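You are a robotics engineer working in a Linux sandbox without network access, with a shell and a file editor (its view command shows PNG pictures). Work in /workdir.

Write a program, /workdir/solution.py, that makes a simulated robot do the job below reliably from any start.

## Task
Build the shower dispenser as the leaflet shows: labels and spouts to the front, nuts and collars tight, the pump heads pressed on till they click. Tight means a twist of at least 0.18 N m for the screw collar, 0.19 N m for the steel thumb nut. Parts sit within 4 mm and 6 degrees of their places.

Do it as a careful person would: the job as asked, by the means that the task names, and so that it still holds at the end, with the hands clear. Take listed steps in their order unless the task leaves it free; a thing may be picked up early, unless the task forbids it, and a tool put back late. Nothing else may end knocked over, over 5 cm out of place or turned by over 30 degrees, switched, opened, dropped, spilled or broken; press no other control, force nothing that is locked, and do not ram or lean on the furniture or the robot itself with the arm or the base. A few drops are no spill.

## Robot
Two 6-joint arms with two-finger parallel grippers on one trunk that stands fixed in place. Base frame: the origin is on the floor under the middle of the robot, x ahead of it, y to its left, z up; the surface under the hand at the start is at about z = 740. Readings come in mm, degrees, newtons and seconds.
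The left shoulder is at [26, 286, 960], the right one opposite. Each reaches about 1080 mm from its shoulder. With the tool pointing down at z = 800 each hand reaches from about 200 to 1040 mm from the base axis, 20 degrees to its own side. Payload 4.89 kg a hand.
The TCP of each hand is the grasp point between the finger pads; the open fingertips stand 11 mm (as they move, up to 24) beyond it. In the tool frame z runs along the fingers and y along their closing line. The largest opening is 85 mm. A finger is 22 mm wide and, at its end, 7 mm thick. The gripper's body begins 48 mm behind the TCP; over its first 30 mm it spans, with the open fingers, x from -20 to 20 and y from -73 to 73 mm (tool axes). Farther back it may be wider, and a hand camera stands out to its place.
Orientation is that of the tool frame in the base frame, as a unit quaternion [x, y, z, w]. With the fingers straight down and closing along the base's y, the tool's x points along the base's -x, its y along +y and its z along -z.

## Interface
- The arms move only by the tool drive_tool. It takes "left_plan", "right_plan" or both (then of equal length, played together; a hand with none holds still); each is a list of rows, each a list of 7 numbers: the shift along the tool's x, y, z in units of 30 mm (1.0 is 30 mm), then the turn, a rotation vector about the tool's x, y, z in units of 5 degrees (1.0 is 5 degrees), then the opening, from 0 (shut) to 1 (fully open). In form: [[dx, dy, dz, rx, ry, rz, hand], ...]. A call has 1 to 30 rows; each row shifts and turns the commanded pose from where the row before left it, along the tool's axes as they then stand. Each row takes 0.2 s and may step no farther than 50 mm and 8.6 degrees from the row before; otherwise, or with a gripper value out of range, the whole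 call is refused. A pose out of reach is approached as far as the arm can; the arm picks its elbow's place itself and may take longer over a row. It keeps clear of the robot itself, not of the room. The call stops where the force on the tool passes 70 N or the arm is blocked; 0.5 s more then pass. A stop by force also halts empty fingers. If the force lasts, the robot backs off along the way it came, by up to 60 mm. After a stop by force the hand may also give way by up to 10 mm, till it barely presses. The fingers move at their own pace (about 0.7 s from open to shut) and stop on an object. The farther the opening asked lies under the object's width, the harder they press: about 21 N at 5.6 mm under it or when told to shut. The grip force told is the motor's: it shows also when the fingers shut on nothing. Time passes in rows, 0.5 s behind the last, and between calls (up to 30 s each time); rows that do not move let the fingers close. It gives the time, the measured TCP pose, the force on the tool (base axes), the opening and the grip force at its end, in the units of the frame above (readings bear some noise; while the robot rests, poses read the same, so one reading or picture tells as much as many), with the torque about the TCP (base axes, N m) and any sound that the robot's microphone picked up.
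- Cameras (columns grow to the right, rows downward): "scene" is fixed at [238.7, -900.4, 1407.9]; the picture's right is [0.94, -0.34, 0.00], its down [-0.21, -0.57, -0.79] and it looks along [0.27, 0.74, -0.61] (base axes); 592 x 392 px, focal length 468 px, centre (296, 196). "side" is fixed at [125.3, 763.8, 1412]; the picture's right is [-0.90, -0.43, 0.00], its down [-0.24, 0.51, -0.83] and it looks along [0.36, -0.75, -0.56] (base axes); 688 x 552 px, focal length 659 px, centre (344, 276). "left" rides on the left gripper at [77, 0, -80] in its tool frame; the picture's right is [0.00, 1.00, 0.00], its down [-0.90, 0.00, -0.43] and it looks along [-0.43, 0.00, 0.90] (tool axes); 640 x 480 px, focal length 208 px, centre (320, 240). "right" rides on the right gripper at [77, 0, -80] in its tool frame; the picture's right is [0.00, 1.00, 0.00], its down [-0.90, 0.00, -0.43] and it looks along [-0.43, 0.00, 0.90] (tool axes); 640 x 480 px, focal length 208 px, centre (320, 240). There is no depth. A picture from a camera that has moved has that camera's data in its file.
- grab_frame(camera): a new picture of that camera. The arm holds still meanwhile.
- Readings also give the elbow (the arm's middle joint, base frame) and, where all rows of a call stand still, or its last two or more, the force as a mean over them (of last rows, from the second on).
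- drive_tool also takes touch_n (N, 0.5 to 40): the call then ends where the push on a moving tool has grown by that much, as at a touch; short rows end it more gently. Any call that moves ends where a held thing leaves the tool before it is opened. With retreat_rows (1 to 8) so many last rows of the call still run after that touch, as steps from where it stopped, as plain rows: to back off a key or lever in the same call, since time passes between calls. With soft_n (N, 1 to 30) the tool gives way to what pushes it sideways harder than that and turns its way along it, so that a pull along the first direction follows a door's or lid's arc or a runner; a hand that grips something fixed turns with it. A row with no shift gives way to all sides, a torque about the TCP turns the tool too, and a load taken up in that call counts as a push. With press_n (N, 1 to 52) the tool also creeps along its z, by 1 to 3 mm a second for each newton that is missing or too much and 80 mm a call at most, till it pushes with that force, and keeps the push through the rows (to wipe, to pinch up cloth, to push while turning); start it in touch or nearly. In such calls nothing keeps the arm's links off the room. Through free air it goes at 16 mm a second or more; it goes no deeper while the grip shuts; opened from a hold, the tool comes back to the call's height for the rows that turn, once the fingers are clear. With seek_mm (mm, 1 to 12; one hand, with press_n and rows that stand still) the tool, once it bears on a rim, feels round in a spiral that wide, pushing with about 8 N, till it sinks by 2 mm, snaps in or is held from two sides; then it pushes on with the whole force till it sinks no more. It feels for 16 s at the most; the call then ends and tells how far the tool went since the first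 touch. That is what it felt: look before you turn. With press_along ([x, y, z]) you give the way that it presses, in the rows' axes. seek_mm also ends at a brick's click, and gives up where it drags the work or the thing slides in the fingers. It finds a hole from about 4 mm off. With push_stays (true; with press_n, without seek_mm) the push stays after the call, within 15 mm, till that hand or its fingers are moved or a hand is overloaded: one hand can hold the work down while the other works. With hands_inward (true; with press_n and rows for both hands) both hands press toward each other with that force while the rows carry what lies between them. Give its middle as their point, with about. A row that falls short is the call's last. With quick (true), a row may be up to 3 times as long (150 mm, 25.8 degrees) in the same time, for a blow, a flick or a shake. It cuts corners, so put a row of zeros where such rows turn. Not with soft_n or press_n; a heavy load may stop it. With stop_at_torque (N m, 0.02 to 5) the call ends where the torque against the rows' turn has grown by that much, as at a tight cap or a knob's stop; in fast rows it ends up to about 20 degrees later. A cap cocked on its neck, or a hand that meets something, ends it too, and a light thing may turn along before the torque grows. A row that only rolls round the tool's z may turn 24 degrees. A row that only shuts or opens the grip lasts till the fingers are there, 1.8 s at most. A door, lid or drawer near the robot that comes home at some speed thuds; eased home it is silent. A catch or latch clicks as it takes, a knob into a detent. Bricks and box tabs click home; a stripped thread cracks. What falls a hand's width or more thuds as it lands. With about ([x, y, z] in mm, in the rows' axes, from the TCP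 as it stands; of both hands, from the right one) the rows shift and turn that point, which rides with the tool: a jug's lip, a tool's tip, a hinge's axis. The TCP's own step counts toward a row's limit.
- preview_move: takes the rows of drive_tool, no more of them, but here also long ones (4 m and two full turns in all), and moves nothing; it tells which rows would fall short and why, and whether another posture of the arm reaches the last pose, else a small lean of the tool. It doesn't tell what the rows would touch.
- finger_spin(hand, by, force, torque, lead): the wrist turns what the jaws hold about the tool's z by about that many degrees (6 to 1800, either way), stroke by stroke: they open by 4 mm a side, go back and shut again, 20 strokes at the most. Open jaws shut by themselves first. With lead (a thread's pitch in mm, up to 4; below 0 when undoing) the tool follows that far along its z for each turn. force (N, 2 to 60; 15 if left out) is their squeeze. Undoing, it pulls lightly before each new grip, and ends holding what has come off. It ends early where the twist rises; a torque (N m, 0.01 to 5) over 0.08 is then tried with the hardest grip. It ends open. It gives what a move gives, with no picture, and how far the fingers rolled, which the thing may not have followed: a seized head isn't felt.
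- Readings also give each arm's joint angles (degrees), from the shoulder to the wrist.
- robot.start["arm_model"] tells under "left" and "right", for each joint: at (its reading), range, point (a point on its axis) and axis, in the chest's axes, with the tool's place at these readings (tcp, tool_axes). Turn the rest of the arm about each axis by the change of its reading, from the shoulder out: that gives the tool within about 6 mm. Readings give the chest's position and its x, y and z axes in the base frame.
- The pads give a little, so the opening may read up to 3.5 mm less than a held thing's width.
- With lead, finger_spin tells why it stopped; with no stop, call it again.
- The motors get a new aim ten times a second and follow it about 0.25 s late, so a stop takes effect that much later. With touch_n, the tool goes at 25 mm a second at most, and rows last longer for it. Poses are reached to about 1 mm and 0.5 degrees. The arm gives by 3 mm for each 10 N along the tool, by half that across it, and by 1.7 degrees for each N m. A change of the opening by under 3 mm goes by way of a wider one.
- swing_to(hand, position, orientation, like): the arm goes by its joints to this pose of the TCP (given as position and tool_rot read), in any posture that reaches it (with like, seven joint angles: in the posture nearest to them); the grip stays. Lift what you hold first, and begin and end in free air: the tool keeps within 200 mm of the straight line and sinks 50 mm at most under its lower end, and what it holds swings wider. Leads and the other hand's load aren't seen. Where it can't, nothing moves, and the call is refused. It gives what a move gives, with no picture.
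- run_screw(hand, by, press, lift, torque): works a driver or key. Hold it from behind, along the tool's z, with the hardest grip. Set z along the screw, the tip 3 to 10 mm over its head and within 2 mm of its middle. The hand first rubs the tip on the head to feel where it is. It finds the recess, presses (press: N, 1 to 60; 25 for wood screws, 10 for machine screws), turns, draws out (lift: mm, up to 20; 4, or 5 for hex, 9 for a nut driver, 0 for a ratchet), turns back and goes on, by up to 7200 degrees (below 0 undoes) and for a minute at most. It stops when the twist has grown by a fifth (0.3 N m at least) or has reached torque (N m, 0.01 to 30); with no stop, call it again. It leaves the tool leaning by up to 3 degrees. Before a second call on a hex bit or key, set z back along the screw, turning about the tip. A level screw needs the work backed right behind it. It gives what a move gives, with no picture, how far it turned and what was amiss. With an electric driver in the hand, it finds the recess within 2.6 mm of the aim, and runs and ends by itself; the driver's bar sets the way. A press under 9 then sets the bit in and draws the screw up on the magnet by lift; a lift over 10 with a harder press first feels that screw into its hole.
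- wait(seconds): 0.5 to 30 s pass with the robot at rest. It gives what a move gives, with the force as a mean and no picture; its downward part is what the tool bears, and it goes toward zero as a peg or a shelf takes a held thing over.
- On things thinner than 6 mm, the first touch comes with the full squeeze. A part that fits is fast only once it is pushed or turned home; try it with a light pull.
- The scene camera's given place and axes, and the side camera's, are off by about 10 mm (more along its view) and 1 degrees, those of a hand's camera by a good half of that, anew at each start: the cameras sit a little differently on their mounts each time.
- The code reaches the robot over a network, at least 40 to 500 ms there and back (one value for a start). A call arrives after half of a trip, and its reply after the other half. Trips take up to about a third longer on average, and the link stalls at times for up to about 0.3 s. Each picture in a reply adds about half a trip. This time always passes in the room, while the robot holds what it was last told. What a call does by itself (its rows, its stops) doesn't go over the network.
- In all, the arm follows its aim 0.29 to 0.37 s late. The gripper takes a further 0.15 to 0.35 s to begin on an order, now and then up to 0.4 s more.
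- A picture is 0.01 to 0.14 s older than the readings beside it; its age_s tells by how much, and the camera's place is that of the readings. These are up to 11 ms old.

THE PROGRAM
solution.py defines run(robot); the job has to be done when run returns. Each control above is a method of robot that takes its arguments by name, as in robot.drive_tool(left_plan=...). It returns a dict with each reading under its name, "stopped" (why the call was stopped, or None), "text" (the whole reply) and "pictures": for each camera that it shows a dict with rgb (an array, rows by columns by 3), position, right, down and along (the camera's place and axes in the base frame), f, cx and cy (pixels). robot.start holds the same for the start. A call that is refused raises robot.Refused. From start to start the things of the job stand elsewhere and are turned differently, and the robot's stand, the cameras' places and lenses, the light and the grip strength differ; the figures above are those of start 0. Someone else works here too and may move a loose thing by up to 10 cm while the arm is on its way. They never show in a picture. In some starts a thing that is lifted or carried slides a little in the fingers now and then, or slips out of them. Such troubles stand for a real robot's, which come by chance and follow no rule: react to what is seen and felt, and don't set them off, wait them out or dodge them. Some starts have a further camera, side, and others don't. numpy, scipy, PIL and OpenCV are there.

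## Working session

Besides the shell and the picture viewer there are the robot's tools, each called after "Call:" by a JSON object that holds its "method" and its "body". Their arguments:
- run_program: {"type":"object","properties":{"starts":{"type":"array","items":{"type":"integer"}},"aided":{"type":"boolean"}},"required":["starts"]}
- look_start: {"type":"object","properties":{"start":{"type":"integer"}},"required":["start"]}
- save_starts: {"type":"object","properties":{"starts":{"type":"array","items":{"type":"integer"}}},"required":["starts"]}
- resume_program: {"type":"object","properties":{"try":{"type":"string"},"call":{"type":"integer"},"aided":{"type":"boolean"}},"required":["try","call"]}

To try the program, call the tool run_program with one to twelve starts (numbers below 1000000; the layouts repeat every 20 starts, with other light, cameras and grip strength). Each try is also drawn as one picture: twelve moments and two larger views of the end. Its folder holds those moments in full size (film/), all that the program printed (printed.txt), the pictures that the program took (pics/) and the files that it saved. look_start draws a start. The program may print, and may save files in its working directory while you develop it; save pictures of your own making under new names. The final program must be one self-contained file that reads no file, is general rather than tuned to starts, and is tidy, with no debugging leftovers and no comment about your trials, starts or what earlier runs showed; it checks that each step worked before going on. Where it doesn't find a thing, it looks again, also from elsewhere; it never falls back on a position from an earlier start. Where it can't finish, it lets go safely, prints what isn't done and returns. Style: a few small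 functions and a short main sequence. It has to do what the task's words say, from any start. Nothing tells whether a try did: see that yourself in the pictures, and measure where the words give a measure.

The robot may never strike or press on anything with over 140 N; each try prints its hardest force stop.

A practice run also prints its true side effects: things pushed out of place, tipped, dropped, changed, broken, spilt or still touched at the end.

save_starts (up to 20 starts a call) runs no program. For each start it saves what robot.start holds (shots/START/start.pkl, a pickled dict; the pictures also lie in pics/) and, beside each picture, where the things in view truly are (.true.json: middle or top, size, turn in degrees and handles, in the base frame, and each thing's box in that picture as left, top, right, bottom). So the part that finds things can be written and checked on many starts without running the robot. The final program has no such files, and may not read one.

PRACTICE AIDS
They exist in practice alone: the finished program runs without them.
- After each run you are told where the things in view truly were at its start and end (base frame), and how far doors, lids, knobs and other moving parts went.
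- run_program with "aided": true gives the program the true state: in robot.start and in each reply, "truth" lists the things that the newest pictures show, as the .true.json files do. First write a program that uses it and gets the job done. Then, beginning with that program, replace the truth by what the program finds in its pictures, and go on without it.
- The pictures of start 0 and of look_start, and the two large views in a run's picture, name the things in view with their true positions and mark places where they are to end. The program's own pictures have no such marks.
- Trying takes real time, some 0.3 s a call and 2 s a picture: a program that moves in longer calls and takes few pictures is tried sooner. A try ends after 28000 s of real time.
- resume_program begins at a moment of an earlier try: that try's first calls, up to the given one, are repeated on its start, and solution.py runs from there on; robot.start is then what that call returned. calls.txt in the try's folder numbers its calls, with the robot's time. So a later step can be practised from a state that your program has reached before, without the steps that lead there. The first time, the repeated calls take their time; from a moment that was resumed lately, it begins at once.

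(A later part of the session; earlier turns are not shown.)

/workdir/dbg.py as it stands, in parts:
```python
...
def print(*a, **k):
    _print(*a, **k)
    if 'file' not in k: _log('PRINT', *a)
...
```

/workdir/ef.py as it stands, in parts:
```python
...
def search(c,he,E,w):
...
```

Call:
{"method": "run_program", "body": {"starts": [0,1,2,3,4,5,6,7], "aided": true}}

```text
start 0: the program ran to its end; ended at 734 s after 513 calls; force stops 0; side effects: none; picture: runs/021_start0/film.png
truly, at the start (base frame, mm): dispenser bracket middle [574.0, -76.0, 799.0], turned -100.0 degrees; orange shampoo bottle middle [487.0, 412.0, 796.0], turned -27.0 degrees; pump middle [599.0, -340.0, 809.0], turned -90.0 degrees; cream conditioner bottle middle [715.0, 253.0, 796.0], turned 126.0 degrees; pump middle [599.0, -400.0, 809.0], turned -90.0 degrees; green body wash bottle middle [837.0, 77.0, 796.0], turned 8.0 degrees; pump middle [599.0, -460.0, 809.0], turned -90.0 degrees; lock bar middle [464.0, -100.0, 756.0], turned -90.0 degrees; screw collar middle [422.0, -319.0, 749.0], turned -62.0 degrees; pump head middle [427.0, 134.0, 750.0], turned -89.0 degrees; screw collar middle [544.0, -436.0, 749.0], turned -85.0 degrees; pump head middle [476.0, 184.0, 750.0], turned -110.0 degrees; screw collar middle [456.0, -501.0, 749.0], turned -122.0 degrees; pump head middle [497.0, 254.0, 750.0], turned -75.0 degrees; steel thumb nut middle [524.0, 130.0, 747.0], turned -73.0 degrees; steel thumb nut middle [557.0, 234.0, 747.0], turned 7.0 degrees
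truly, at the end (base frame, mm): dispenser bracket middle [574.0, -76.0, 799.0], turned -100.0 degrees; orange shampoo bottle middle [487.0, 412.0, 797.0], turned -24.0 degrees; pump middle [599.0, -339.0, 809.0], turned -91.0 degrees; cream conditioner bottle middle [676.0, 72.0, 796.0], turned 102.0 degrees; pump middle [600.0, -400.0, 809.0], turned -92.0 degrees; green body wash bottle middle [837.0, 79.0, 797.0], turned 10.0 degrees; pump middle [599.0, -460.0, 809.0], turned -97.0 degrees; lock bar middle [464.0, -101.0, 756.0], turned -90.0 degrees; screw collar middle [423.0, -319.0, 749.0], turned -62.0 degrees; pump head middle [429.0, 136.0, 750.0], turned -89.0 degrees; screw collar middle [544.0, -436.0, 749.0], turned -85.0 degrees; pump head middle [473.0, 184.0, 750.0], turned -109.0 degrees; screw collar middle [457.0, -500.0, 749.0], turned -119.0 degrees; pump head middle [498.0, 255.0, 750.0], turned -76.0 degrees; steel thumb nut middle [524.0, 128.0, 747.0], turned -80.0 degrees; steel thumb nut middle [557.0, 234.0, 747.0], turned 7.0 degrees
bottle the bottle has left the fingers 665.1
The dispenser is built.

start 1: the program ran to its end; ended at 942 s after 553 calls; force stops 0; side effects: none; picture: runs/021_start1/film.png
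truly, at the start (base frame, mm): dispenser bracket middle [623.0, 47.0, 799.0], turned 104.0 degrees; orange shampoo bottle middle [663.0, 324.0, 796.0], turned -179.0 degrees; pump middle [649.0, -190.0, 809.0], turned -90.0 degrees; cream conditioner bottle middle [818.0, 514.0, 796.0], turned 170.0 degrees; pump middle [649.0, -250.0, 809.0], turned -90.0 degrees; green body wash bottle middle [705.0, 479.0, 796.0], turned 58.0 degrees; pump middle [649.0, -310.0, 809.0], turned -90.0 degrees; lock bar middle [514.0, 50.0, 756.0], turned -90.0 degrees; screw collar middle [459.0, -118.0, 749.0], turned -81.0 degrees; pump head middle [577.0, 330.0, 750.0], turned -129.0 degrees; screw collar middle [523.0, -254.0, 749.0], turned -96.0 degrees; pump head middle [511.0, 274.0, 750.0], turned -88.0 degrees; screw collar middle [507.0, -324.0, 749.0], turned -118.0 degrees; pump head middle [558.0, 494.0, 750.0], turned -100.0 degrees; steel thumb nut middle [584.0, 258.0, 747.0], turned -72.0 degrees; steel thumb nut middle [565.0, 419.0, 747.0], turned -113.0 degrees
truly, at the end (base frame, mm): dispenser bracket middle [623.0, 47.0, 799.0], turned 104.0 degrees; orange shampoo bottle middle [662.0, 323.0, 797.0], turned -179.0 degrees; pump middle [649.0, -190.0, 809.0], turned -101.0 degrees; cream conditioner bottle middle [818.0, 514.0, 797.0], turned 167.0 degrees; pump middle [648.0, -250.0, 809.0], turned -92.0 degrees; green body wash bottle middle [705.0, 479.0, 797.0], turned 56.0 degrees; pump middle [650.0, -310.0, 809.0], turned -93.0 degrees; lock bar middle [514.0, 50.0, 756.0], turned -90.0 degrees; screw collar middle [459.0, -118.0, 749.0], turned -82.0 degrees; pump head middle [575.0, 330.0, 750.0], turned -129.0 degrees; screw collar middle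 [522.0, -254.0, 749.0], turned -96.0 degrees; pump head middle [512.0, 273.0, 750.0], turned -89.0 degrees; screw collar middle [508.0, -324.0, 749.0], turned -118.0 degrees; pump head middle [557.0, 494.0, 750.0], turned -100.0 degrees; steel thumb nut middle [584.0, 259.0, 747.0], turned -63.0 degrees; steel thumb nut middle [565.0, 419.0, 747.0], turned -113.0 degrees
The dispenser is built.

start 2: the program ran to its end; ended at 753 s after 520 calls; force stops 0; side effects: none; picture: runs/021_start2/film.png
truly, at the start (base frame, mm): dispenser bracket middle [616.0, -61.0, 799.0], turned -102.0 degrees; orange shampoo bottle middle [731.0, 53.0, 796.0], turned 32.0 degrees; pump middle [649.0, -290.0, 809.0], turned -90.0 degrees; cream conditioner bottle middle [688.0, 274.0, 796.0], turned -11.0 degrees; pump middle [649.0, -350.0, 809.0], turned -90.0 degrees; green body wash bottle middle [809.0, 287.0, 796.0], turned -121.0 degrees; pump middle [649.0, -410.0, 809.0], turned -90.0 degrees; lock bar middle [511.0, -49.0, 756.0], turned -89.0 degrees; screw collar middle [502.0, -262.0, 749.0], turned -101.0 degrees; pump head middle [484.0, 189.0, 750.0], turned -90.0 degrees; screw collar middle [556.0, -270.0, 749.0], turned -88.0 degrees; pump head middle [591.0, 283.0, 750.0], turned 49.0 degrees; screw collar middle [509.0, -412.0, 749.0], turned 12.0 degrees; pump head middle [513.0, 297.0, 750.0], turned 48.0 degrees; steel thumb nut middle [580.0, 227.0, 747.0], turned -99.0 degrees; steel thumb nut middle [664.0, 184.0, 747.0], turned -114.0 degrees
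truly, at the end (base frame, mm): dispenser bracket middle [616.0, -61.0, 799.0], turned -102.0 degrees; orange shampoo bottle middle [730.0, 54.0, 797.0], turned 31.0 degrees; pump middle [649.0, -290.0, 809.0], turned -102.0 degrees; cream conditioner bottle middle [688.0, 275.0, 797.0], turned -10.0 degrees; pump middle [650.0, -350.0, 809.0], turned -80.0 degrees; green body wash bottle middle [809.0, 287.0, 797.0], turned -124.0 degrees; pump middle [650.0, -410.0, 809.0], turned -91.0 degrees; lock bar middle [510.0, -49.0, 756.0], turned -89.0 degrees; screw collar middle [502.0, -262.0, 749.0], turned -101.0 degrees; pump head middle [483.0, 189.0, 750.0], turned -90.0 degrees; screw collar middle [556.0, -270.0, 749.0], turned -88.0 degrees; pump head middle [585.0, 281.0, 750.0], turned 33.0 degrees; screw collar middle [510.0, -411.0, 749.0], turned 3.0 degrees; pump head middle [511.0, 297.0, 750.0], turned 51.0 degrees; steel thumb nut middle [581.0, 228.0, 747.0], turned -96.0 degrees; steel thumb nut middle [664.0, 184.0, 747.0], turned -124.0 degrees
collar the collar has left the fingers 423.9
The dispenser is built.

start 3: the program ran to its end; ended at 857 s after 460 calls; force stops 0; side effects: none; picture: runs/021_start3/film.png
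truly, at the start (base frame, mm): dispenser bracket middle [620.0, -44.0, 799.0], turned -83.0 degrees; orange shampoo bottle middle [786.0, 253.0, 796.0], turned -111.0 degrees; pump middle [649.0, -340.0, 809.0], turned -90.0 degrees; cream conditioner bottle middle [693.0, 175.0, 796.0], turned -127.0 degrees; pump middle [649.0, -400.0, 809.0], turned -90.0 degrees; green body wash bottle middle [500.0, 351.0, 796.0], turned -33.0 degrees; pump middle [649.0, -460.0, 809.0], turned -90.0 degrees; lock bar middle [514.0, -100.0, 756.0], turned -90.0 degrees; screw collar middle [550.0, -303.0, 749.0], turned 174.0 degrees; pump head middle [474.0, 99.0, 750.0], turned -74.0 degrees; screw collar middle [593.0, -379.0, 749.0], turned -112.0 degrees; pump head middle [510.0, 178.0, 750.0], turned -86.0 degrees; screw collar middle [508.0, -431.0, 749.0], turned -155.0 degrees; pump head middle [616.0, 227.0, 750.0], turned 41.0 degrees; steel thumb nut middle [617.0, 169.0, 747.0], turned -89.0 degrees; steel thumb nut middle [697.0, 268.0, 747.0], turned -4.0 degrees
truly, at the end (base frame, mm): dispenser bracket middle [620.0, -44.0, 799.0], turned -83.0 degrees; orange shampoo bottle middle [785.0, 252.0, 797.0], turned -113.0 degrees; pump middle [649.0, -340.0, 809.0], turned -131.0 degrees; cream conditioner bottle middle [692.0, 176.0, 797.0], turned -124.0 degrees; pump middle [649.0, -400.0, 809.0], turned -78.0 degrees; green body wash bottle middle [500.0, 351.0, 797.0], turned -35.0 degrees; pump middle [649.0, -461.0, 809.0], turned -93.0 degrees; lock bar middle [514.0, -99.0, 756.0], turned -90.0 degrees; screw collar middle [553.0, -302.0, 749.0], turned 172.0 degrees; pump head middle [472.0, 98.0, 750.0], turned -75.0 degrees; screw collar middle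 [593.0, -379.0, 749.0], turned -112.0 degrees; pump head middle [510.0, 178.0, 750.0], turned -87.0 degrees; screw collar middle [508.0, -431.0, 749.0], turned -156.0 degrees; pump head middle [613.0, 226.0, 750.0], turned 28.0 degrees; steel thumb nut middle [616.0, 169.0, 747.0], turned -90.0 degrees; steel thumb nut middle [619.0, 304.0, 747.0], turned -1.0 degrees
nut the nut has moved 265.8
The dispenser is built.

start 4: the program ran to its end; ended at 848 s after 441 calls; force stops 0; side effects: none; picture: runs/021_start4/film.png
truly, at the start (base frame, mm): dispenser bracket middle [639.0, -144.0, 799.0], turned 81.0 degrees; orange shampoo bottle middle [750.0, 178.0, 796.0], turned -10.0 degrees; pump middle [599.0, -340.0, 809.0], turned -90.0 degrees; cream conditioner bottle middle [627.0, 213.0, 796.0], turned -102.0 degrees; pump middle [599.0, -400.0, 809.0], turned -90.0 degrees; green body wash bottle middle [585.0, 104.0, 796.0], turned 179.0 degrees; pump middle [599.0, -460.0, 809.0], turned -90.0 degrees; lock bar middle [464.0, -100.0, 756.0], turned -90.0 degrees; screw collar middle [477.0, -291.0, 749.0], turned 86.0 degrees; pump head middle [463.0, 87.0, 750.0], turned -103.0 degrees; screw collar middle [512.0, -360.0, 749.0], turned -97.0 degrees; pump head middle [527.0, 208.0, 750.0], turned -132.0 degrees; screw collar middle [430.0, -406.0, 749.0], turned -8.0 degrees; pump head middle [437.0, 304.0, 750.0], turned -73.0 degrees; steel thumb nut middle [652.0, 84.0, 747.0], turned -171.0 degrees; steel thumb nut middle [522.0, 278.0, 747.0], turned -81.0 degrees
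truly, at the end (base frame, mm): dispenser bracket middle [639.0, -144.0, 799.0], turned 81.0 degrees; orange shampoo bottle middle [750.0, 178.0, 797.0], turned -9.0 degrees; pump middle [600.0, -340.0, 809.0], turned -88.0 degrees; cream conditioner bottle middle [631.0, 157.0, 765.0], turned -155.0 degrees; pump middle [600.0, -400.0, 809.0], turned -92.0 degrees; green body wash bottle middle [581.0, 104.0, 797.0], turned -176.0 degrees; pump middle [599.0, -459.0, 809.0], turned -92.0 degrees; lock bar middle [463.0, -100.0, 756.0], turned -90.0 degrees; screw collar middle [478.0, -291.0, 749.0], turned 92.0 degrees; pump head middle [463.0, 87.0, 750.0], turned -103.0 degrees; screw collar middle [512.0, -360.0, 749.0], turned -98.0 degrees; pump head middle [526.0, 208.0, 750.0], turned -132.0 degrees; screw collar middle [430.0, -407.0, 749.0], turned -7.0 degrees; pump head middle [437.0, 306.0, 750.0], turned -74.0 degrees; steel thumb nut middle [709.0, 64.0, 747.0], turned -169.0 degrees; steel thumb nut middle [523.0, 278.0, 747.0], turned -80.0 degrees
nut the fingers have missed the nut 261.4
bottle the bottle has left the fingers 773.9
The dispenser is built.

start 5: the program ran to its end; ended at 707 s after 454 calls; force stops 0; side effects: none; picture: runs/021_start5/film.png
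truly, at the start (base frame, mm): dispenser bracket middle [631.0, 147.0, 799.0], turned 90.0 degrees; orange shampoo bottle middle [754.0, 522.0, 796.0], turned -159.0 degrees; pump middle [699.0, -140.0, 809.0], turned -90.0 degrees; cream conditioner bottle middle [737.0, 180.0, 796.0], turned 177.0 degrees; pump middle [699.0, -200.0, 809.0], turned -90.0 degrees; green body wash bottle middle [939.0, 285.0, 796.0], turned -1.0 degrees; pump middle [699.0, -260.0, 809.0], turned -90.0 degrees; lock bar middle [564.0, 100.0, 756.0], turned -90.0 degrees; screw collar middle [552.0, -114.0, 749.0], turned -3.0 degrees; pump head middle [628.0, 349.0, 750.0], turned -96.0 degrees; screw collar middle [633.0, -58.0, 749.0], turned -112.0 degrees; pump head middle [526.0, 295.0, 750.0], turned -58.0 degrees; screw collar middle [552.0, -326.0, 749.0], turned 78.0 degrees; pump head middle [671.0, 487.0, 750.0], turned -112.0 degrees; steel thumb nut middle [743.0, 348.0, 747.0], turned -33.0 degrees; steel thumb nut middle [681.0, 426.0, 747.0], turned -117.0 degrees
truly, at the end (base frame, mm): dispenser bracket middle [631.0, 147.0, 799.0], turned 90.0 degrees; orange shampoo bottle middle [754.0, 523.0, 797.0], turned -158.0 degrees; pump middle [840.0, 123.0, 749.0], turned -177.0 degrees; cream conditioner bottle middle [738.0, 181.0, 797.0], turned 176.0 degrees; pump middle [699.0, -201.0, 809.0], turned -95.0 degrees; green body wash bottle middle [944.0, 284.0, 797.0], turned -2.0 degrees; pump middle [699.0, -260.0, 809.0], turned -104.0 degrees; lock bar middle [564.0, 100.0, 756.0], turned -90.0 degrees; screw collar middle [551.0, -114.0, 749.0], turned -1.0 degrees; pump head middle [626.0, 348.0, 750.0], turned -97.0 degrees; screw collar middle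 [630.0, -58.0, 749.0], turned -114.0 degrees; pump head middle [524.0, 295.0, 750.0], turned -58.0 degrees; screw collar middle [552.0, -325.0, 749.0], turned 76.0 degrees; pump head middle [668.0, 484.0, 750.0], turned -110.0 degrees; steel thumb nut middle [743.0, 348.0, 747.0], turned -33.0 degrees; steel thumb nut middle [663.0, 413.0, 747.0], turned -122.0 degrees
nut the nut has left the fingers 128.5
pump the pump has left the fingers 312.1
bottle the bottle has left the fingers 687.3
The dispenser is built.

start 6: the program ran to its end; ended at 1041 s after 530 calls; force stops 0; side effects: none; picture: runs/021_start6/film.png
truly, at the start (base frame, mm): dispenser bracket middle [718.0, 4.0, 799.0], turned 87.0 degrees; orange shampoo bottle middle [896.0, 173.0, 796.0], turned -110.0 degrees; pump middle [699.0, -340.0, 809.0], turned -90.0 degrees; cream conditioner bottle middle [569.0, 381.0, 796.0], turned 28.0 degrees; pump middle [699.0, -400.0, 809.0], turned -90.0 degrees; green body wash bottle middle [816.0, 311.0, 796.0], turned 2.0 degrees; pump middle [699.0, -460.0, 809.0], turned -90.0 degrees; lock bar middle [564.0, -100.0, 756.0], turned -90.0 degrees; screw collar middle [631.0, -292.0, 749.0], turned 56.0 degrees; pump head middle [531.0, 119.0, 750.0], turned -60.0 degrees; screw collar middle [518.0, -375.0, 749.0], turned -142.0 degrees; pump head middle [655.0, 266.0, 750.0], turned -84.0 degrees; screw collar middle [600.0, -519.0, 749.0], turned -73.0 degrees; pump head middle [578.0, 208.0, 750.0], turned 124.0 degrees; steel thumb nut middle [630.0, 140.0, 747.0], turned 115.0 degrees; steel thumb nut middle [724.0, 235.0, 747.0], turned -121.0 degrees
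truly, at the end (base frame, mm): dispenser bracket middle [718.0, 4.0, 799.0], turned 87.0 degrees; orange shampoo bottle middle [895.0, 173.0, 797.0], turned -108.0 degrees; pump middle [700.0, -340.0, 809.0], turned -92.0 degrees; cream conditioner bottle middle [571.0, 380.0, 797.0], turned 28.0 degrees; pump middle [699.0, -400.0, 809.0], turned -95.0 degrees; green body wash bottle middle [816.0, 311.0, 797.0], turned 1.0 degrees; pump middle [699.0, -461.0, 809.0], turned -92.0 degrees; lock bar middle [565.0, -100.0, 756.0], turned -90.0 degrees; screw collar middle [632.0, -294.0, 749.0], turned 55.0 degrees; pump head middle [531.0, 120.0, 750.0], turned -61.0 degrees; screw collar middle [516.0, -377.0, 749.0], turned -143.0 degrees; pump head middle [655.0, 267.0, 750.0], turned -85.0 degrees; screw collar middle [602.0, -520.0, 749.0], turned -80.0 degrees; pump head middle [576.0, 207.0, 750.0], turned 125.0 degrees; steel thumb nut middle [631.0, 142.0, 747.0], turned 113.0 degrees; steel thumb nut middle [631.0, 202.0, 747.0], turned -98.0 degrees
nut the nut has moved 266.1
The dispenser is built.

start 7: the program ran to its end; ended at 726 s after 476 calls; force stops 0; side effects: none; picture: runs/021_start7/film.png
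truly, at the start (base frame, mm): dispenser bracket middle [632.0, 12.0, 799.0], turned -94.0 degrees; orange shampoo bottle middle [594.0, 547.0, 796.0], turned -34.0 degrees; pump middle [649.0, -190.0, 809.0], turned -90.0 degrees; cream conditioner bottle middle [665.0, 227.0, 796.0], turned -126.0 degrees; pump middle [649.0, -250.0, 809.0], turned -90.0 degrees; green body wash bottle middle [758.0, 183.0, 796.0], turned 146.0 degrees; pump middle [649.0, -310.0, 809.0], turned -90.0 degrees; lock bar middle [514.0, 50.0, 756.0], turned -90.0 degrees; screw collar middle [491.0, -182.0, 749.0], turned -89.0 degrees; pump head middle [481.0, 244.0, 750.0], turned -90.0 degrees; screw collar middle [544.0, -260.0, 749.0], turned -115.0 degrees; pump head middle [592.0, 319.0, 750.0], turned -69.0 degrees; screw collar middle [464.0, -351.0, 749.0], turned -79.0 degrees; pump head middle [479.0, 357.0, 750.0], turned -85.0 degrees; steel thumb nut middle [666.0, 311.0, 747.0], turned -67.0 degrees; steel thumb nut middle [683.0, 418.0, 747.0], turned -104.0 degrees
truly, at the end (base frame, mm): dispenser bracket middle [632.0, 12.0, 799.0], turned -94.0 degrees; orange shampoo bottle middle [611.0, 475.0, 796.0], turned -42.0 degrees; pump middle [649.0, -190.0, 809.0], turned -92.0 degrees; cream conditioner bottle middle [664.0, 227.0, 797.0], turned -127.0 degrees; pump middle [649.0, -249.0, 809.0], turned -92.0 degrees; green body wash bottle middle [758.0, 183.0, 797.0], turned 144.0 degrees; pump middle [648.0, -311.0, 809.0], turned -93.0 degrees; lock bar middle [513.0, 51.0, 756.0], turned -90.0 degrees; screw collar middle [491.0, -182.0, 749.0], turned -96.0 degrees; pump head middle [482.0, 244.0, 750.0], turned -92.0 degrees; screw collar middle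 [544.0, -259.0, 749.0], turned -115.0 degrees; pump head middle [592.0, 319.0, 750.0], turned -69.0 degrees; screw collar middle [462.0, -351.0, 749.0], turned -83.0 degrees; pump head middle [479.0, 358.0, 750.0], turned -84.0 degrees; steel thumb nut middle [682.0, 419.0, 747.0], turned -106.0 degrees
nut the fingers have missed the nut 178.7
bottle the bottle has left the fingers 622.2
The dispenser is built.
```

```bash
cd /workdir; for s in 0 2 4 5 7; do echo "--- $s"; grep -B7 -A1 "PRINT.*left the fingers" runs/021_start$s/log.txt | grep -v "spot\|PRINT" | cut -c1-250; done
```

```text
--- 0
[648 #451] grasp left 90
[656 #455]     l  {'touch_n': 8} [715.6, 253.6, 825.7] F [0.1, 0.2, -0.5] w 72.2 
[659 #458] regard bottle slid 1.3 sc 0.37 q 0.64 w 50.0 in hand [1.0, -0.2, -0.7] lean x0.6 y-0.2 turn 90.4 (714.2,253.4,740.9 y-54.0 t0.3) err[0.0, -0.7, 1.1] Tyaw 127.0 Ttilt 0
[661 #459] lifted
[661 #460] regard bottle slid 0.1 sc 0.43 q 0.69 w 50.0 in hand [1.0, -0.2, -0.7] lean x0.6 y-0.2 turn 90.4 (713.6,253.4,773.6 y-54.0 t0.5) err[0.4, 0.2, 0.8] Tyaw 127.0 Ttilt 0
[665 #462]     l  {} [648.2, -87.2, 972.6] F [0.7, 0.1, 0.3] w 0.0 heard: thud | stopped in row 8 (left hand): the held thing left the tool; the commanded pose is now the measured one
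[667 #465] DROPPED []
--- 2
[406 #266] grasp right 90
[413 #271]     r  {'touch_n': 8} [499.7, -262.3, 767.6] F [-0.8, -0.2, 0.1] w 52.2 
[422 #280] regard collar slid 0.7 sc 0.58 q 0.87 w 32.1 in hand [0.2, -0.2, 0.1] lean x2.2 y0.1 turn 89.6 (502.5,-261.8,740.0 y-87.7 t2.1) err[0.2, 0.2, 0.0] Tyaw -102.0 Ttilt 0
[424 #281]     r  {} [501.7, -261.6, 821.6] F [-0.9, 0.0, 0.2] w 0.2 stopped in row 5 (right hand): the held thing left the tool; the commanded pose is now the measured one
[426 #283] DROPPED []
--- 4
[752 #389] grasp left 90
[762 #394]     l  {'touch_n': 8} [626.0, 212.3, 826.6] F [0.6, -0.5, -0.1] w 72.2 
[766 #397] regard bottle slid 1.4 sc 0.32 q 0.74 w 50.2 in hand [-0.1, -0.1, -0.2] lean x0.5 y0.5 turn 90.0 (627.6,212.6,740.5 y-102.0 t0.5) err[0.1, -0.3, -0.3] Tyaw -102.0 Ttilt 0
[769 #398] lifted
[769 #399] regard bottle slid 0.0 sc 0.07 q 0.32 w 50.2 in hand [-0.1, -0.1, -0.2] lean x0.5 y0.5 turn 90.0 (627.9,212.4,772.5 y-102.0 t0.7) err[0.4, -0.5, 17.7] Tyaw -102.0 Ttilt 1
[774 #401]     l  {} [680.2, 0.6, 977.6] F [-0.4, -0.2, -0.2] w 19.6 heard: thud | stopped in row 7 (left hand): the held thing left the tool; the commanded pose is now the measured one
[777 #404] DROPPED [{'name': 'cream conditioner bottle', 'centre': [631.0, 157.0, 765.0], 'size': [50.0, 50.0, 113.0], 'yaw': -155.0, 'tilt': 90, 'foot_top_z': [740.0, 790.0]}]
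--- 5
[117 #48] grasp left 120
[123 #52]     l  {'touch_n': 8} [680.0, 426.7, 767.8] F [0.3, 1.2, 0.1] w 44.7 
[125 #55] regard nut slid 0.5 sc 0.48 q 0.79 w 23.1 in hand [-0.0, 0.0, 0.6] lean x-0.3 y-0.5 turn 120.0 (681.1,426.6,740.0 y-83.7 t0.1) err[0.1, 0.6, 0.0] Tyaw -122.0 Ttilt 0
[127 #56] lifted
[127 #57] regard nut slid 0.0 sc 0.02 q 0.21 w 22.6 in hand [-0.0, 0.0, 0.6] lean x-0.3 y-0.5 turn 120.0 (680.2,425.7,768.5 y-83.8 t0.0) err[14.2, 13.7, 26.5] Tyaw -124.0 Ttilt 19
[128 #58]     l  {} [680.0, 426.0, 795.3] F [0.0, -0.9, -0.1] w 0.1 stopped in row 1 (left hand): the held thing left the tool; the commanded pose is now the measured one
[131 #61] DROPPED []
--
[296 #165] grasp right 120
[304 #169]     r  {'touch_n': 8} [699.0, -200.2, 868.5] F [0.7, -0.7, -0.7] w 33.6 
[309 #174] regard pump slid 0.7 sc 0.07 q 0.61 w 12.3 in hand [-0.1, -0.4, 0.1] lean x-0.0 y-0.0 turn 119.6 (698.7,-199.8,748.0 y-111.5 t0.2) err[-0.2, 0.1, -0.4] Tyaw -90.0 Ttilt 0
[312 #175]     r  {} [699.4, -199.1, 971.2] F [1.0, -0.4, 0.3] w 0.0 stopped in row 9 (right hand): the held thing left the tool; the commanded pose is now the measured one
[314 #177] DROPPED [{'name': 'pump', 'centre': [840.0, 123.0, 749.0], 'size': [24.0, 24.0, 122.0], 'yaw': -177.0, 'tilt': 84, 'foot_top_z': [726.0, 771.0]}]
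--
[664 #426] down 0.7301447837710384
[668 #428] ===== bottle (939.4,285.8,740.0 y-92.4 t0.0)
[672 #432] grasp left 90
[681 #437]     l  {'touch_n': 8} [938.6, 285.9, 825.0] F [-0.1, 0.3, 0.7] w 72.2 
[686 #441] regard bottle slid 1.5 sc 0.4 q 0.53 w 49.9 in hand [-0.1, 0.2, -0.3] lean x-0.3 y0.3 turn 91.7 (939.0,284.9,739.9 y-92.8 t0.2) err[-0.1, 0.1, -0.8] Tyaw -1.0 Ttilt 0
[690 #445] DROPPED [{'name': 'pump', 'centre': [840.0, 123.0, 749.0], 'size': [24.0, 24.0, 122.0], 'yaw': -177.0, 'tilt': 84, 'foot_top_z': [726.0, 771.0]}]
--- 7
[605 #395] grasp left 180
[613 #399]     l  {'touch_n': 8} [594.1, 547.7, 824.8] F [-0.8, -0.2, 1.4] w 72.3 
[616 #402] regard bottle slid 1.9 sc 0.42 q 0.67 w 50.4 in hand [-0.4, -0.2, 0.4] lean x0.1 y0.7 turn -178.6 (594.9,546.9,740.0 y-124.5 t0.4) err[0.4, -0.1, -0.7] Tyaw -34.0 Ttilt 0
[618 #403] lifted
[618 #404] regard bottle slid 0.2 sc 0.38 q 0.73 w 50.4 in hand [-0.4, -0.1, 0.4] lean x0.2 y0.7 turn -178.3 (594.7,546.7,771.5 y-124.8 t0.0) err[0.2, -0.3, -0.2] Tyaw -34.0 Ttilt 0
[622 #406]     l  {} [646.4, 303.1, 976.7] F [-0.7, 2.1, -0.9] w 0.0 heard: thud | stopped in row 8 (left hand): the held thing left the tool; the commanded pose is now the measured one
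[625 #409] DROPPED []
```

```bash
cd /workdir; cat > an1.py <<'E'
import re,sys,glob,numpy as np
for d in sorted(glob.glob(sys.argv[1])):
    prev='';out=[]
    for l in open(d+'/log.txt'):
        if 'regard' in l:
            m=re.search(r'regard (\w+) slid ([\d.]+) sc (\S+) q (\S+) w (\S+) in hand (\[.*?\]) lean x(\S+) y(\S+) turn (\S+) \(.* y(\S+) t(\S+)\)(?: err(\[.*\]) Tyaw (\S+) Ttilt (\S+))?',l)
            e=np.array(eval(m[12] or '[0,0,0]'))
            if float(m[2])>2.6 or abs(e).max()>2.2 or float(m[4])<.45: out.append(f"{l.split(']')[0]}] {prev:8s} {m[1]} slid {m[2]} sc {m[3]} q {m[4]} w {m[5]} {m[6]} lean {m[7]} {m[8]} yaw {m[10]}/{m[13]} tilt {m[11]}/{m[14]} err {m[12]}")
        for k in('lifted','carried','back','wait','grasp'):
            if ' '+k in l: prev=k
        if 'PRINT' in l and 'built' not in l: out.append(l.strip())
    print('--',d);print('\n'.join(out))
E
python an1.py 'runs/021_*'
```

```text
-- runs/021_start0
[272 #173] back     pump slid 0.2 sc 0.05 q 0.77 w 12.1 [-1.3, 0.4, 0.9] lean -3.7 0.8 yaw -151.6/-92.0 tilt 3.5/1 err [-2.7, 0.5, -0.3]
[665 #462] PRINT bottle the bottle has left the fingers 665.1
[704 #492] carried  bottle slid 5.0 sc 0.4 q 0.77 w 50.1 [-0.3, -0.2, 4.3] lean -0.3 0.0 yaw -9.5/80.0 tilt 0.5/0 err [0.4, -0.1, -0.0]
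-- runs/021_start1
[321 #170] carried  pump slid 0.2 sc 0.1 q 0.77 w 11.7 [-0.1, 0.6, 0.4] lean -1.9 0.1 yaw -135.6/-80.0 tilt 1.8/0 err [-2.6, 0.3, -0.7]
[326 #172] wait     pump slid 0.0 sc 0.09 q 0.75 w 11.7 [-0.1, 0.6, 0.4] lean -2.0 0.0 yaw -135.6/-80.0 tilt 1.8/0 err [-2.5, 0.3, -0.6]
[376 #203] carried  pump slid 0.2 sc 0.07 q 0.78 w 11.8 [-0.8, 0.5, -0.3] lean -2.4 0.1 yaw -135.9/-86.0 tilt 2.4/0 err [-2.5, 0.4, -1.0]
[381 #205] wait     pump slid 0.1 sc 0.07 q 0.82 w 11.8 [-0.9, 0.4, -0.3] lean -2.7 0.0 yaw -135.9/-86.0 tilt 2.6/0 err [-2.6, 0.3, -1.0]
[389 #210] back     pump slid 0.2 sc 0.06 q 0.89 w 11.8 [-0.8, 0.6, -0.3] lean -2.3 0.2 yaw -142.5/-93.0 tilt 2.1/0 err [-2.6, 0.4, 0.0]
[430 #233] carried  pump slid 0.2 sc 0.09 q 0.79 w 12.0 [-0.6, 0.5, 0.6] lean -2.0 -0.0 yaw -136.0/-87.0 tilt 1.5/0 err [-2.3, -0.1, -0.2]
[436 #235] wait     pump slid 0.0 sc 0.1 q 0.77 w 12.0 [-0.6, 0.5, 0.6] lean -2.0 -0.0 yaw -136.0/-87.0 tilt 1.6/0 err [-2.3, -0.1, -0.1]
[442 #239] back     pump slid 0.0 sc 0.08 q 0.4 w 12.0 [-0.6, 0.5, 0.6] lean -2.0 -0.0 yaw -142.2/-93.0 tilt 2.2/0 err [-2.4, 0.4, -0.8]
[637 #363] carried  head slid 10.6 sc 0.36 q 0.65 w 24.4 [-0.9, 0.5, 2.0] lean -0.4 0.3 yaw -88.5/-106.0 tilt 0.0/0 err [0.7, -2.6, -2.5]
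[643 #365] wait     head slid 0.3 sc 0.4 q 0.61 w 24.4 [-1.0, 0.4, 2.1] lean -0.4 0.2 yaw -89.2/-106.0 tilt 0.0/0 err [0.8, -2.6, -1.6]
[650 #369] back     head slid 10.3 sc 0.3 q 0.83 w 24.4 [-0.9, 0.4, 2.1] lean -0.4 0.2 yaw -99.6/-99.0 tilt 0.6/0 err [1.4, 1.2, -2.0]
[682 #392] grasp    head slid 3.0 sc 0.14 q 0.9 w 24.2 [-1.2, 0.5, 2.5] lean -0.3 0.3 yaw -128.7/-129.0 tilt 0.5/0 err [1.0, 0.5, -2.2]
[684 #394] lifted   head slid 0.1 sc 0.16 q 0.83 w 24.2 [-1.3, 0.5, 2.5] lean -0.6 0.3 yaw -128.6/-129.0 tilt 0.8/0 err [1.2, 0.5, -2.5]
[690 #398] carried  head slid 10.0 sc 0.36 q 0.7 w 24.2 [-1.2, 0.5, 2.5] lean -0.2 0.1 yaw -89.6/-106.0 tilt 0.7/0 err [0.7, -3.0, -2.3]
[696 #400] wait     head slid 0.2 sc 0.38 q 0.7 w 24.2 [-1.2, 0.3, 2.5] lean -0.1 0.0 yaw -89.8/-106.0 tilt 0.5/0 err [0.8, -3.1, -2.3]
[701 #403] back     head slid 10.1 sc 0.2 q 0.9 w 24.2 [-1.2, 0.6, 2.5] lean -0.2 0.2 yaw -128.5/-129.0 tilt 0.0/0 err [1.3, 0.2, -2.6]
-- runs/021_start2
[119 #55] grasp    bar slid 3.1 sc 0.23 q 0.63 w 40.0 [0.1, 0.6, 1.7] lean 0.4 2.0 yaw -89.1/-89.0 tilt 2.1/0 err [-0.7, -0.7, -1.0]
[249 #154] lifted   pump slid 0.0 sc 0.05 q 0.39 w 12.1 [0.0, -0.2, 0.2] lean -0.0 0.3 yaw -111.6/-90.0 tilt 0.0/0 err [-0.2, -0.2, -0.9]
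[258 #160] wait     pump slid 0.2 sc 0.05 q 0.8 w 12.1 [-0.3, -0.1, 0.3] lean -2.4 0.4 yaw -131.9/-110.0 tilt 2.3/0 err [-2.3, -0.2, -0.3]
[262 #164] back     pump slid 0.5 sc 0.06 q 0.72 w 12.1 [-0.5, -0.3, 0.2] lean -3.5 0.3 yaw -114.8/-93.0 tilt 3.2/0 err [-2.6, -0.7, -0.2]
[354 #227] back     pump slid 0.6 sc 0.04 q 0.78 w 11.9 [-0.1, -0.6, -0.4] lean -2.8 -0.3 yaw -99.1/-94.0 tilt 2.8/0 err [-3.1, 0.1, -0.7]
[424 #281] PRINT collar the collar has left the fingers 423.9
[495 #335] lifted   head slid 8.0 sc 0.22 q 0.73 w 24.6 [4.9, 0.3, 0.9] lean 14.2 0.1 yaw 45.1/48.0 tilt 14.3/0 err [-1.6, -0.2, 2.1]
[503 #339] carried  head slid 0.0 sc 0.29 q 0.32 w 24.6 [4.9, 0.3, 0.9] lean 14.2 0.1 yaw 46.1/50.0 tilt 14.2/1 err [-0.2, -0.9, 0.2]
[508 #341] wait     head slid 0.0 sc 0.29 q 0.33 w 24.6 [4.9, 0.3, 0.9] lean 14.2 0.1 yaw 46.2/50.0 tilt 14.2/1 err [-0.2, -0.8, 0.2]
[536 #364] lifted   head slid 7.3 sc 0.21 q 0.59 w 24.4 [4.3, 1.0, -0.1] lean 13.3 1.4 yaw 44.0/48.0 tilt 13.3/1 err [-1.1, -0.0, 1.7]
[541 #368] carried  head slid 12.2 sc 0.28 q 0.51 w 24.4 [6.7, 0.3, -3.2] lean 15.0 -0.3 yaw 64.5/50.0 tilt 15.4/1 err [0.1, 3.5, 3.0]
[547 #370] wait     head slid 2.0 sc 0.29 q 0.48 w 24.4 [6.7, 0.1, -3.3] lean 15.0 -1.0 yaw 61.4/50.0 tilt 15.3/1 err [-0.3, 2.8, 3.1]
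[551 #373] back     head slid 0.8 sc 0.2 q 0.48 w 24.4 [6.7, 0.0, -3.3] lean 15.1 -1.2 yaw 62.2/50.0 tilt 15.2/0 err [-0.1, 2.4, 3.5]
[576 #394] grasp    head slid 3.5 sc 0.43 q 0.73 w 24.5 [0.9, 0.7, 0.2] lean -0.7 8.0 yaw -91.2/-90.0 tilt 7.8/0 err [-0.9, -0.9, 0.6]
-- runs/021_start3
[266 #124] PRINT nut the nut has moved 265.8
[354 #173] carried  pump slid 0.3 sc 0.07 q 0.7 w 11.5 [-0.5, -0.1, -0.1] lean -1.4 -0.2 yaw -128.1/-71.0 tilt 1.3/0 err [-2.4, 0.2, -0.4]
[361 #175] wait     pump slid 0.0 sc 0.07 q 0.72 w 11.5 [-0.5, -0.1, -0.1] lean -1.4 -0.2 yaw -128.1/-71.0 tilt 1.5/0 err [-2.5, 0.2, -0.5]
[653 #343] grasp    head slid 3.4 sc 0.16 q 0.9 w 24.4 [-1.6, 0.3, 2.4] lean 0.7 -0.1 yaw 39.9/41.0 tilt 0.4/0 err [1.2, -0.7, -2.5]
[662 #349] carried  head slid 13.3 sc 0.31 q 0.65 w 24.4 [-2.8, -0.0, 2.5] lean -2.8 0.1 yaw 87.7/67.0 tilt 2.7/1 err [2.5, 4.9, -3.4]
[668 #351] wait     head slid 4.3 sc 0.31 q 0.59 w 24.4 [-2.7, 0.1, 2.4] lean -2.8 0.2 yaw 80.6/67.0 tilt 2.7/1 err [2.4, 2.5, -3.3]
[673 #354] back     head slid 2.3 sc 0.22 q 0.59 w 24.4 [-1.5, 0.3, 2.3] lean 0.1 0.4 yaw 51.9/40.0 tilt 0.3/0 err [3.5, 1.2, -2.6]
[762 #406] grasp    bottle slid 2.8 sc 0.23 q 0.65 w 49.8 [0.8, -0.4, -1.0] lean 0.4 0.3 yaw -128.9/-127.0 tilt 0.4/0 err [-1.6, 0.5, 0.4]
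-- runs/021_start4
[261 #117] PRINT nut the fingers have missed the nut 261.4
[309 #142] back     pump slid 0.0 sc 0.06 q 0.37 w 11.4 [-0.9, 0.3, -0.0] lean -2.7 0.2 yaw -116.4/-92.0 tilt 2.7/0 err [-1.9, 0.7, -0.7]
[350 #164] carried  pump slid 0.3 sc 0.06 q 0.76 w 12.0 [-0.9, 0.2, -0.0] lean -2.8 0.1 yaw -143.9/-91.0 tilt 2.7/0 err [-2.3, 0.8, -0.1]
[356 #166] wait     pump slid 0.1 sc 0.06 q 0.78 w 12.0 [-1.0, 0.3, 0.0] lean -3.0 0.1 yaw -144.0/-91.0 tilt 3.0/0 err [-2.4, 0.9, -1.0]
[395 #188] lifted   pump slid 0.0 sc 0.05 q 0.33 w 11.8 [-0.8, -0.1, -0.5] lean -2.6 0.2 yaw -141.4/-90.0 tilt 2.6/0 err [-2.0, 0.0, -0.9]
[408 #194] wait     pump slid 0.8 sc 0.05 q 0.67 w 11.8 [-0.8, 0.8, -0.5] lean -3.1 0.7 yaw -143.5/-92.0 tilt 3.0/0 err [-2.7, 0.2, -0.5]
[671 #345] carried  head slid 9.3 sc 0.27 q 0.68 w 24.4 [-1.3, 0.2, 2.1] lean -0.1 0.9 yaw -112.8/-128.0 tilt 1.1/0 err [-1.2, -3.0, -1.5]
[677 #347] wait     head slid 0.9 sc 0.31 q 0.75 w 24.4 [-1.4, 0.1, 2.1] lean -0.3 0.8 yaw -111.5/-128.0 tilt 1.1/0 err [-1.3, -3.3, -1.5]
[683 #350] back     head slid 10.2 sc 0.27 q 0.98 w 24.4 [-1.5, 0.3, 2.1] lean -1.0 1.0 yaw -130.4/-131.0 tilt 1.2/1 err [0.3, -0.0, -0.8]
[736 #379] back     bottle slid 2.7 sc 0.36 q 0.72 w 50.0 [-0.5, -0.2, 2.1] lean 0.1 0.1 yaw -101.3/-10.0 tilt 0.5/0 err [-0.8, -0.4, -0.4]
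[769 #399] lifted   bottle slid 0.0 sc 0.07 q 0.32 w 50.2 [-0.1, -0.1, -0.2] lean 0.5 0.5 yaw -102.0/-102.0 tilt 0.7/1 err [0.4, -0.5, 17.7]
[774 #401] PRINT bottle the bottle has left the fingers 773.9
-- runs/021_start5
[127 #57] lifted   nut slid 0.0 sc 0.02 q 0.21 w 22.6 [-0.0, 0.0, 0.6] lean -0.3 -0.5 yaw -83.8/-124.0 tilt 0.0/19 err [14.2, 13.7, 26.5]
[128 #58] PRINT nut the nut has left the fingers 128.5
[216 #120] lifted   pump slid 0.8 sc 0.06 q 0.8 w 12.3 [-1.1, 0.4, 0.3] lean -2.2 0.6 yaw -86.2/-90.0 tilt 2.0/0 err [-2.5, -0.3, -0.8]
[230 #126] wait     pump slid 0.0 sc 0.07 q 0.29 w 12.3 [-0.5, 0.1, 0.2] lean -1.0 0.2 yaw 90.1/74.0 tilt 1.2/0 err [1.0, -0.5, 0.1]
[274 #152] carried  pump slid 2.6 sc 0.09 q 0.56 w 11.6 [2.5, 0.1, 0.5] lean 6.4 0.3 yaw 30.1/79.0 tilt 6.6/0 err [-5.0, 0.8, 2.5]
[279 #154] wait     pump slid 0.0 sc 0.13 q 0.55 w 11.6 [2.5, 0.1, 0.5] lean 6.4 0.3 yaw 30.1/79.0 tilt 6.6/0 err [-4.0, 0.6, 1.6]
[288 #159] back     pump slid 0.4 sc 0.07 q 0.69 w 11.6 [2.1, 0.0, 0.5] lean 5.5 0.2 yaw -142.6/-94.0 tilt 5.4/0 err [3.2, 0.1, 1.7]
[312 #175] PRINT pump the pump has left the fingers 312.1
[481 #296] lifted   head slid 3.2 sc 0.36 q 0.85 w 24.5 [-1.2, -0.1, 2.3] lean 1.3 -1.0 yaw -56.1/-57.0 tilt 1.8/0 err [1.4, 0.6, -2.9]
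[486 #300] carried  head slid 2.0 sc 0.43 q 0.75 w 24.5 [-2.4, 0.5, 3.8] lean 1.2 -0.8 yaw -58.2/-59.0 tilt 1.2/1 err [2.9, 0.6, -4.2]
[491 #302] wait     head slid 0.2 sc 0.44 q 0.77 w 24.5 [-2.4, 0.6, 3.9] lean 1.3 -0.2 yaw -58.3/-59.0 tilt 0.9/1 err [2.9, 0.5, -4.0]
[495 #305] back     head slid 0.3 sc 0.38 q 0.88 w 24.5 [-2.6, 0.4, 3.9] lean 0.8 -0.2 yaw -56.3/-57.0 tilt 0.8/1 err [3.0, 0.7, -4.0]
[518 #322] grasp    head slid 3.6 sc 0.14 q 0.91 w 24.4 [-1.0, 0.4, 1.5] lean 1.4 0.2 yaw -113.2/-112.0 tilt 1.3/0 err [1.5, 0.3, -2.3]
[519 #324] lifted   head slid 0.1 sc 0.17 q 0.86 w 24.4 [-1.0, 0.6, 1.5] lean 1.4 0.4 yaw -113.1/-112.0 tilt 1.4/0 err [1.2, 0.6, -2.5]
[524 #328] carried  head slid 9.1 sc 0.28 q 0.63 w 24.4 [-2.1, 0.3, 2.5] lean 0.5 0.4 yaw -106.8/-121.0 tilt 1.0/0 err [1.3, -3.1, -3.0]
[530 #330] wait     head slid 9.3 sc 0.32 q 0.88 w 24.4 [-2.1, 0.4, 2.5] lean 0.4 0.3 yaw -121.8/-121.0 tilt 1.2/0 err [2.5, -0.1, -3.0]
[534 #333] back     head slid 0.9 sc 0.21 q 0.79 w 24.4 [-2.2, -0.3, 2.5] lean 0.2 -1.6 yaw -112.0/-111.0 tilt 1.8/0 err [1.9, 0.8, -2.8]
[555 #349] grasp    head slid 4.1 sc 0.29 q 0.81 w 24.3 [-1.5, 0.4, 2.6] lean 1.5 0.0 yaw -96.7/-96.0 tilt 1.4/0 err [1.4, 1.5, -2.9]
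[561 #355] carried  head slid 2.5 sc 0.31 q 0.76 w 24.3 [-1.8, 0.2, 2.8] lean 0.7 -0.4 yaw -117.8/-121.0 tilt 1.1/0 err [1.2, -0.4, -2.7]
[566 #357] wait     head slid 2.6 sc 0.32 q 0.91 w 24.3 [-1.6, 0.5, 2.8] lean 1.6 -0.2 yaw -121.7/-121.0 tilt 1.9/0 err [1.7, 0.5, -3.0]
[570 #360] back     head slid 1.9 sc 0.29 q 0.71 w 24.3 [-3.2, 0.1, 2.8] lean 0.5 -0.1 yaw -95.8/-95.0 tilt 0.5/1 err [3.0, 1.9, -4.1]
[687 #442] PRINT bottle the bottle has left the fingers 687.3
-- runs/021_start6
[266 #119] PRINT nut the nut has moved 266.1
[444 #212] lifted   pump slid 0.0 sc 0.07 q 0.27 w 12.1 [-0.3, 0.0, -0.1] lean -1.0 0.3 yaw -109.1/-90.0 tilt 1.0/0 err [-1.1, -0.2, -0.9]
[466 #222] back     pump slid 0.0 sc 0.05 q 0.36 w 12.1 [-0.1, -0.0, -0.2] lean -1.6 0.1 yaw -112.0/-93.0 tilt 1.8/0 err [-1.4, 0.4, -0.4]
-- runs/021_start7
[179 #90] PRINT nut the fingers have missed the nut 178.7
[323 #186] lifted   pump slid 0.4 sc 0.1 q 0.8 w 11.9 [-0.1, -0.1, 0.3] lean -1.4 0.1 yaw -147.9/-90.0 tilt 1.9/0 err [-2.5, -0.3, -0.2]
[422 #257] back     collar slid 4.9 sc 0.47 q 0.89 w 32.0 [1.0, 0.0, -4.2] lean 0.7 -0.2 yaw -81.2/-96.0 tilt 0.0/0 err [-1.9, 0.0, 1.1]
[457 #286] carried  collar slid 2.2 sc 0.39 q 0.56 w 32.3 [-0.8, -0.1, -0.4] lean 3.8 -0.2 yaw -78.8/-78.0 tilt 3.7/0 err [1.9, -0.4, -2.7]
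[462 #288] wait     collar slid 0.0 sc 0.45 q 0.56 w 32.3 [-0.8, -0.1, -0.4] lean 3.8 -0.2 yaw -78.8/-78.0 tilt 3.7/0 err [1.8, -0.5, -2.7]
[467 #291] back     collar slid 1.0 sc 0.44 q 0.67 w 32.3 [-1.9, -0.1, -0.4] lean 1.4 -0.2 yaw -83.1/-82.0 tilt 1.7/0 err [2.0, -0.2, -2.4]
[622 #406] PRINT bottle the bottle has left the fingers 622.2
```

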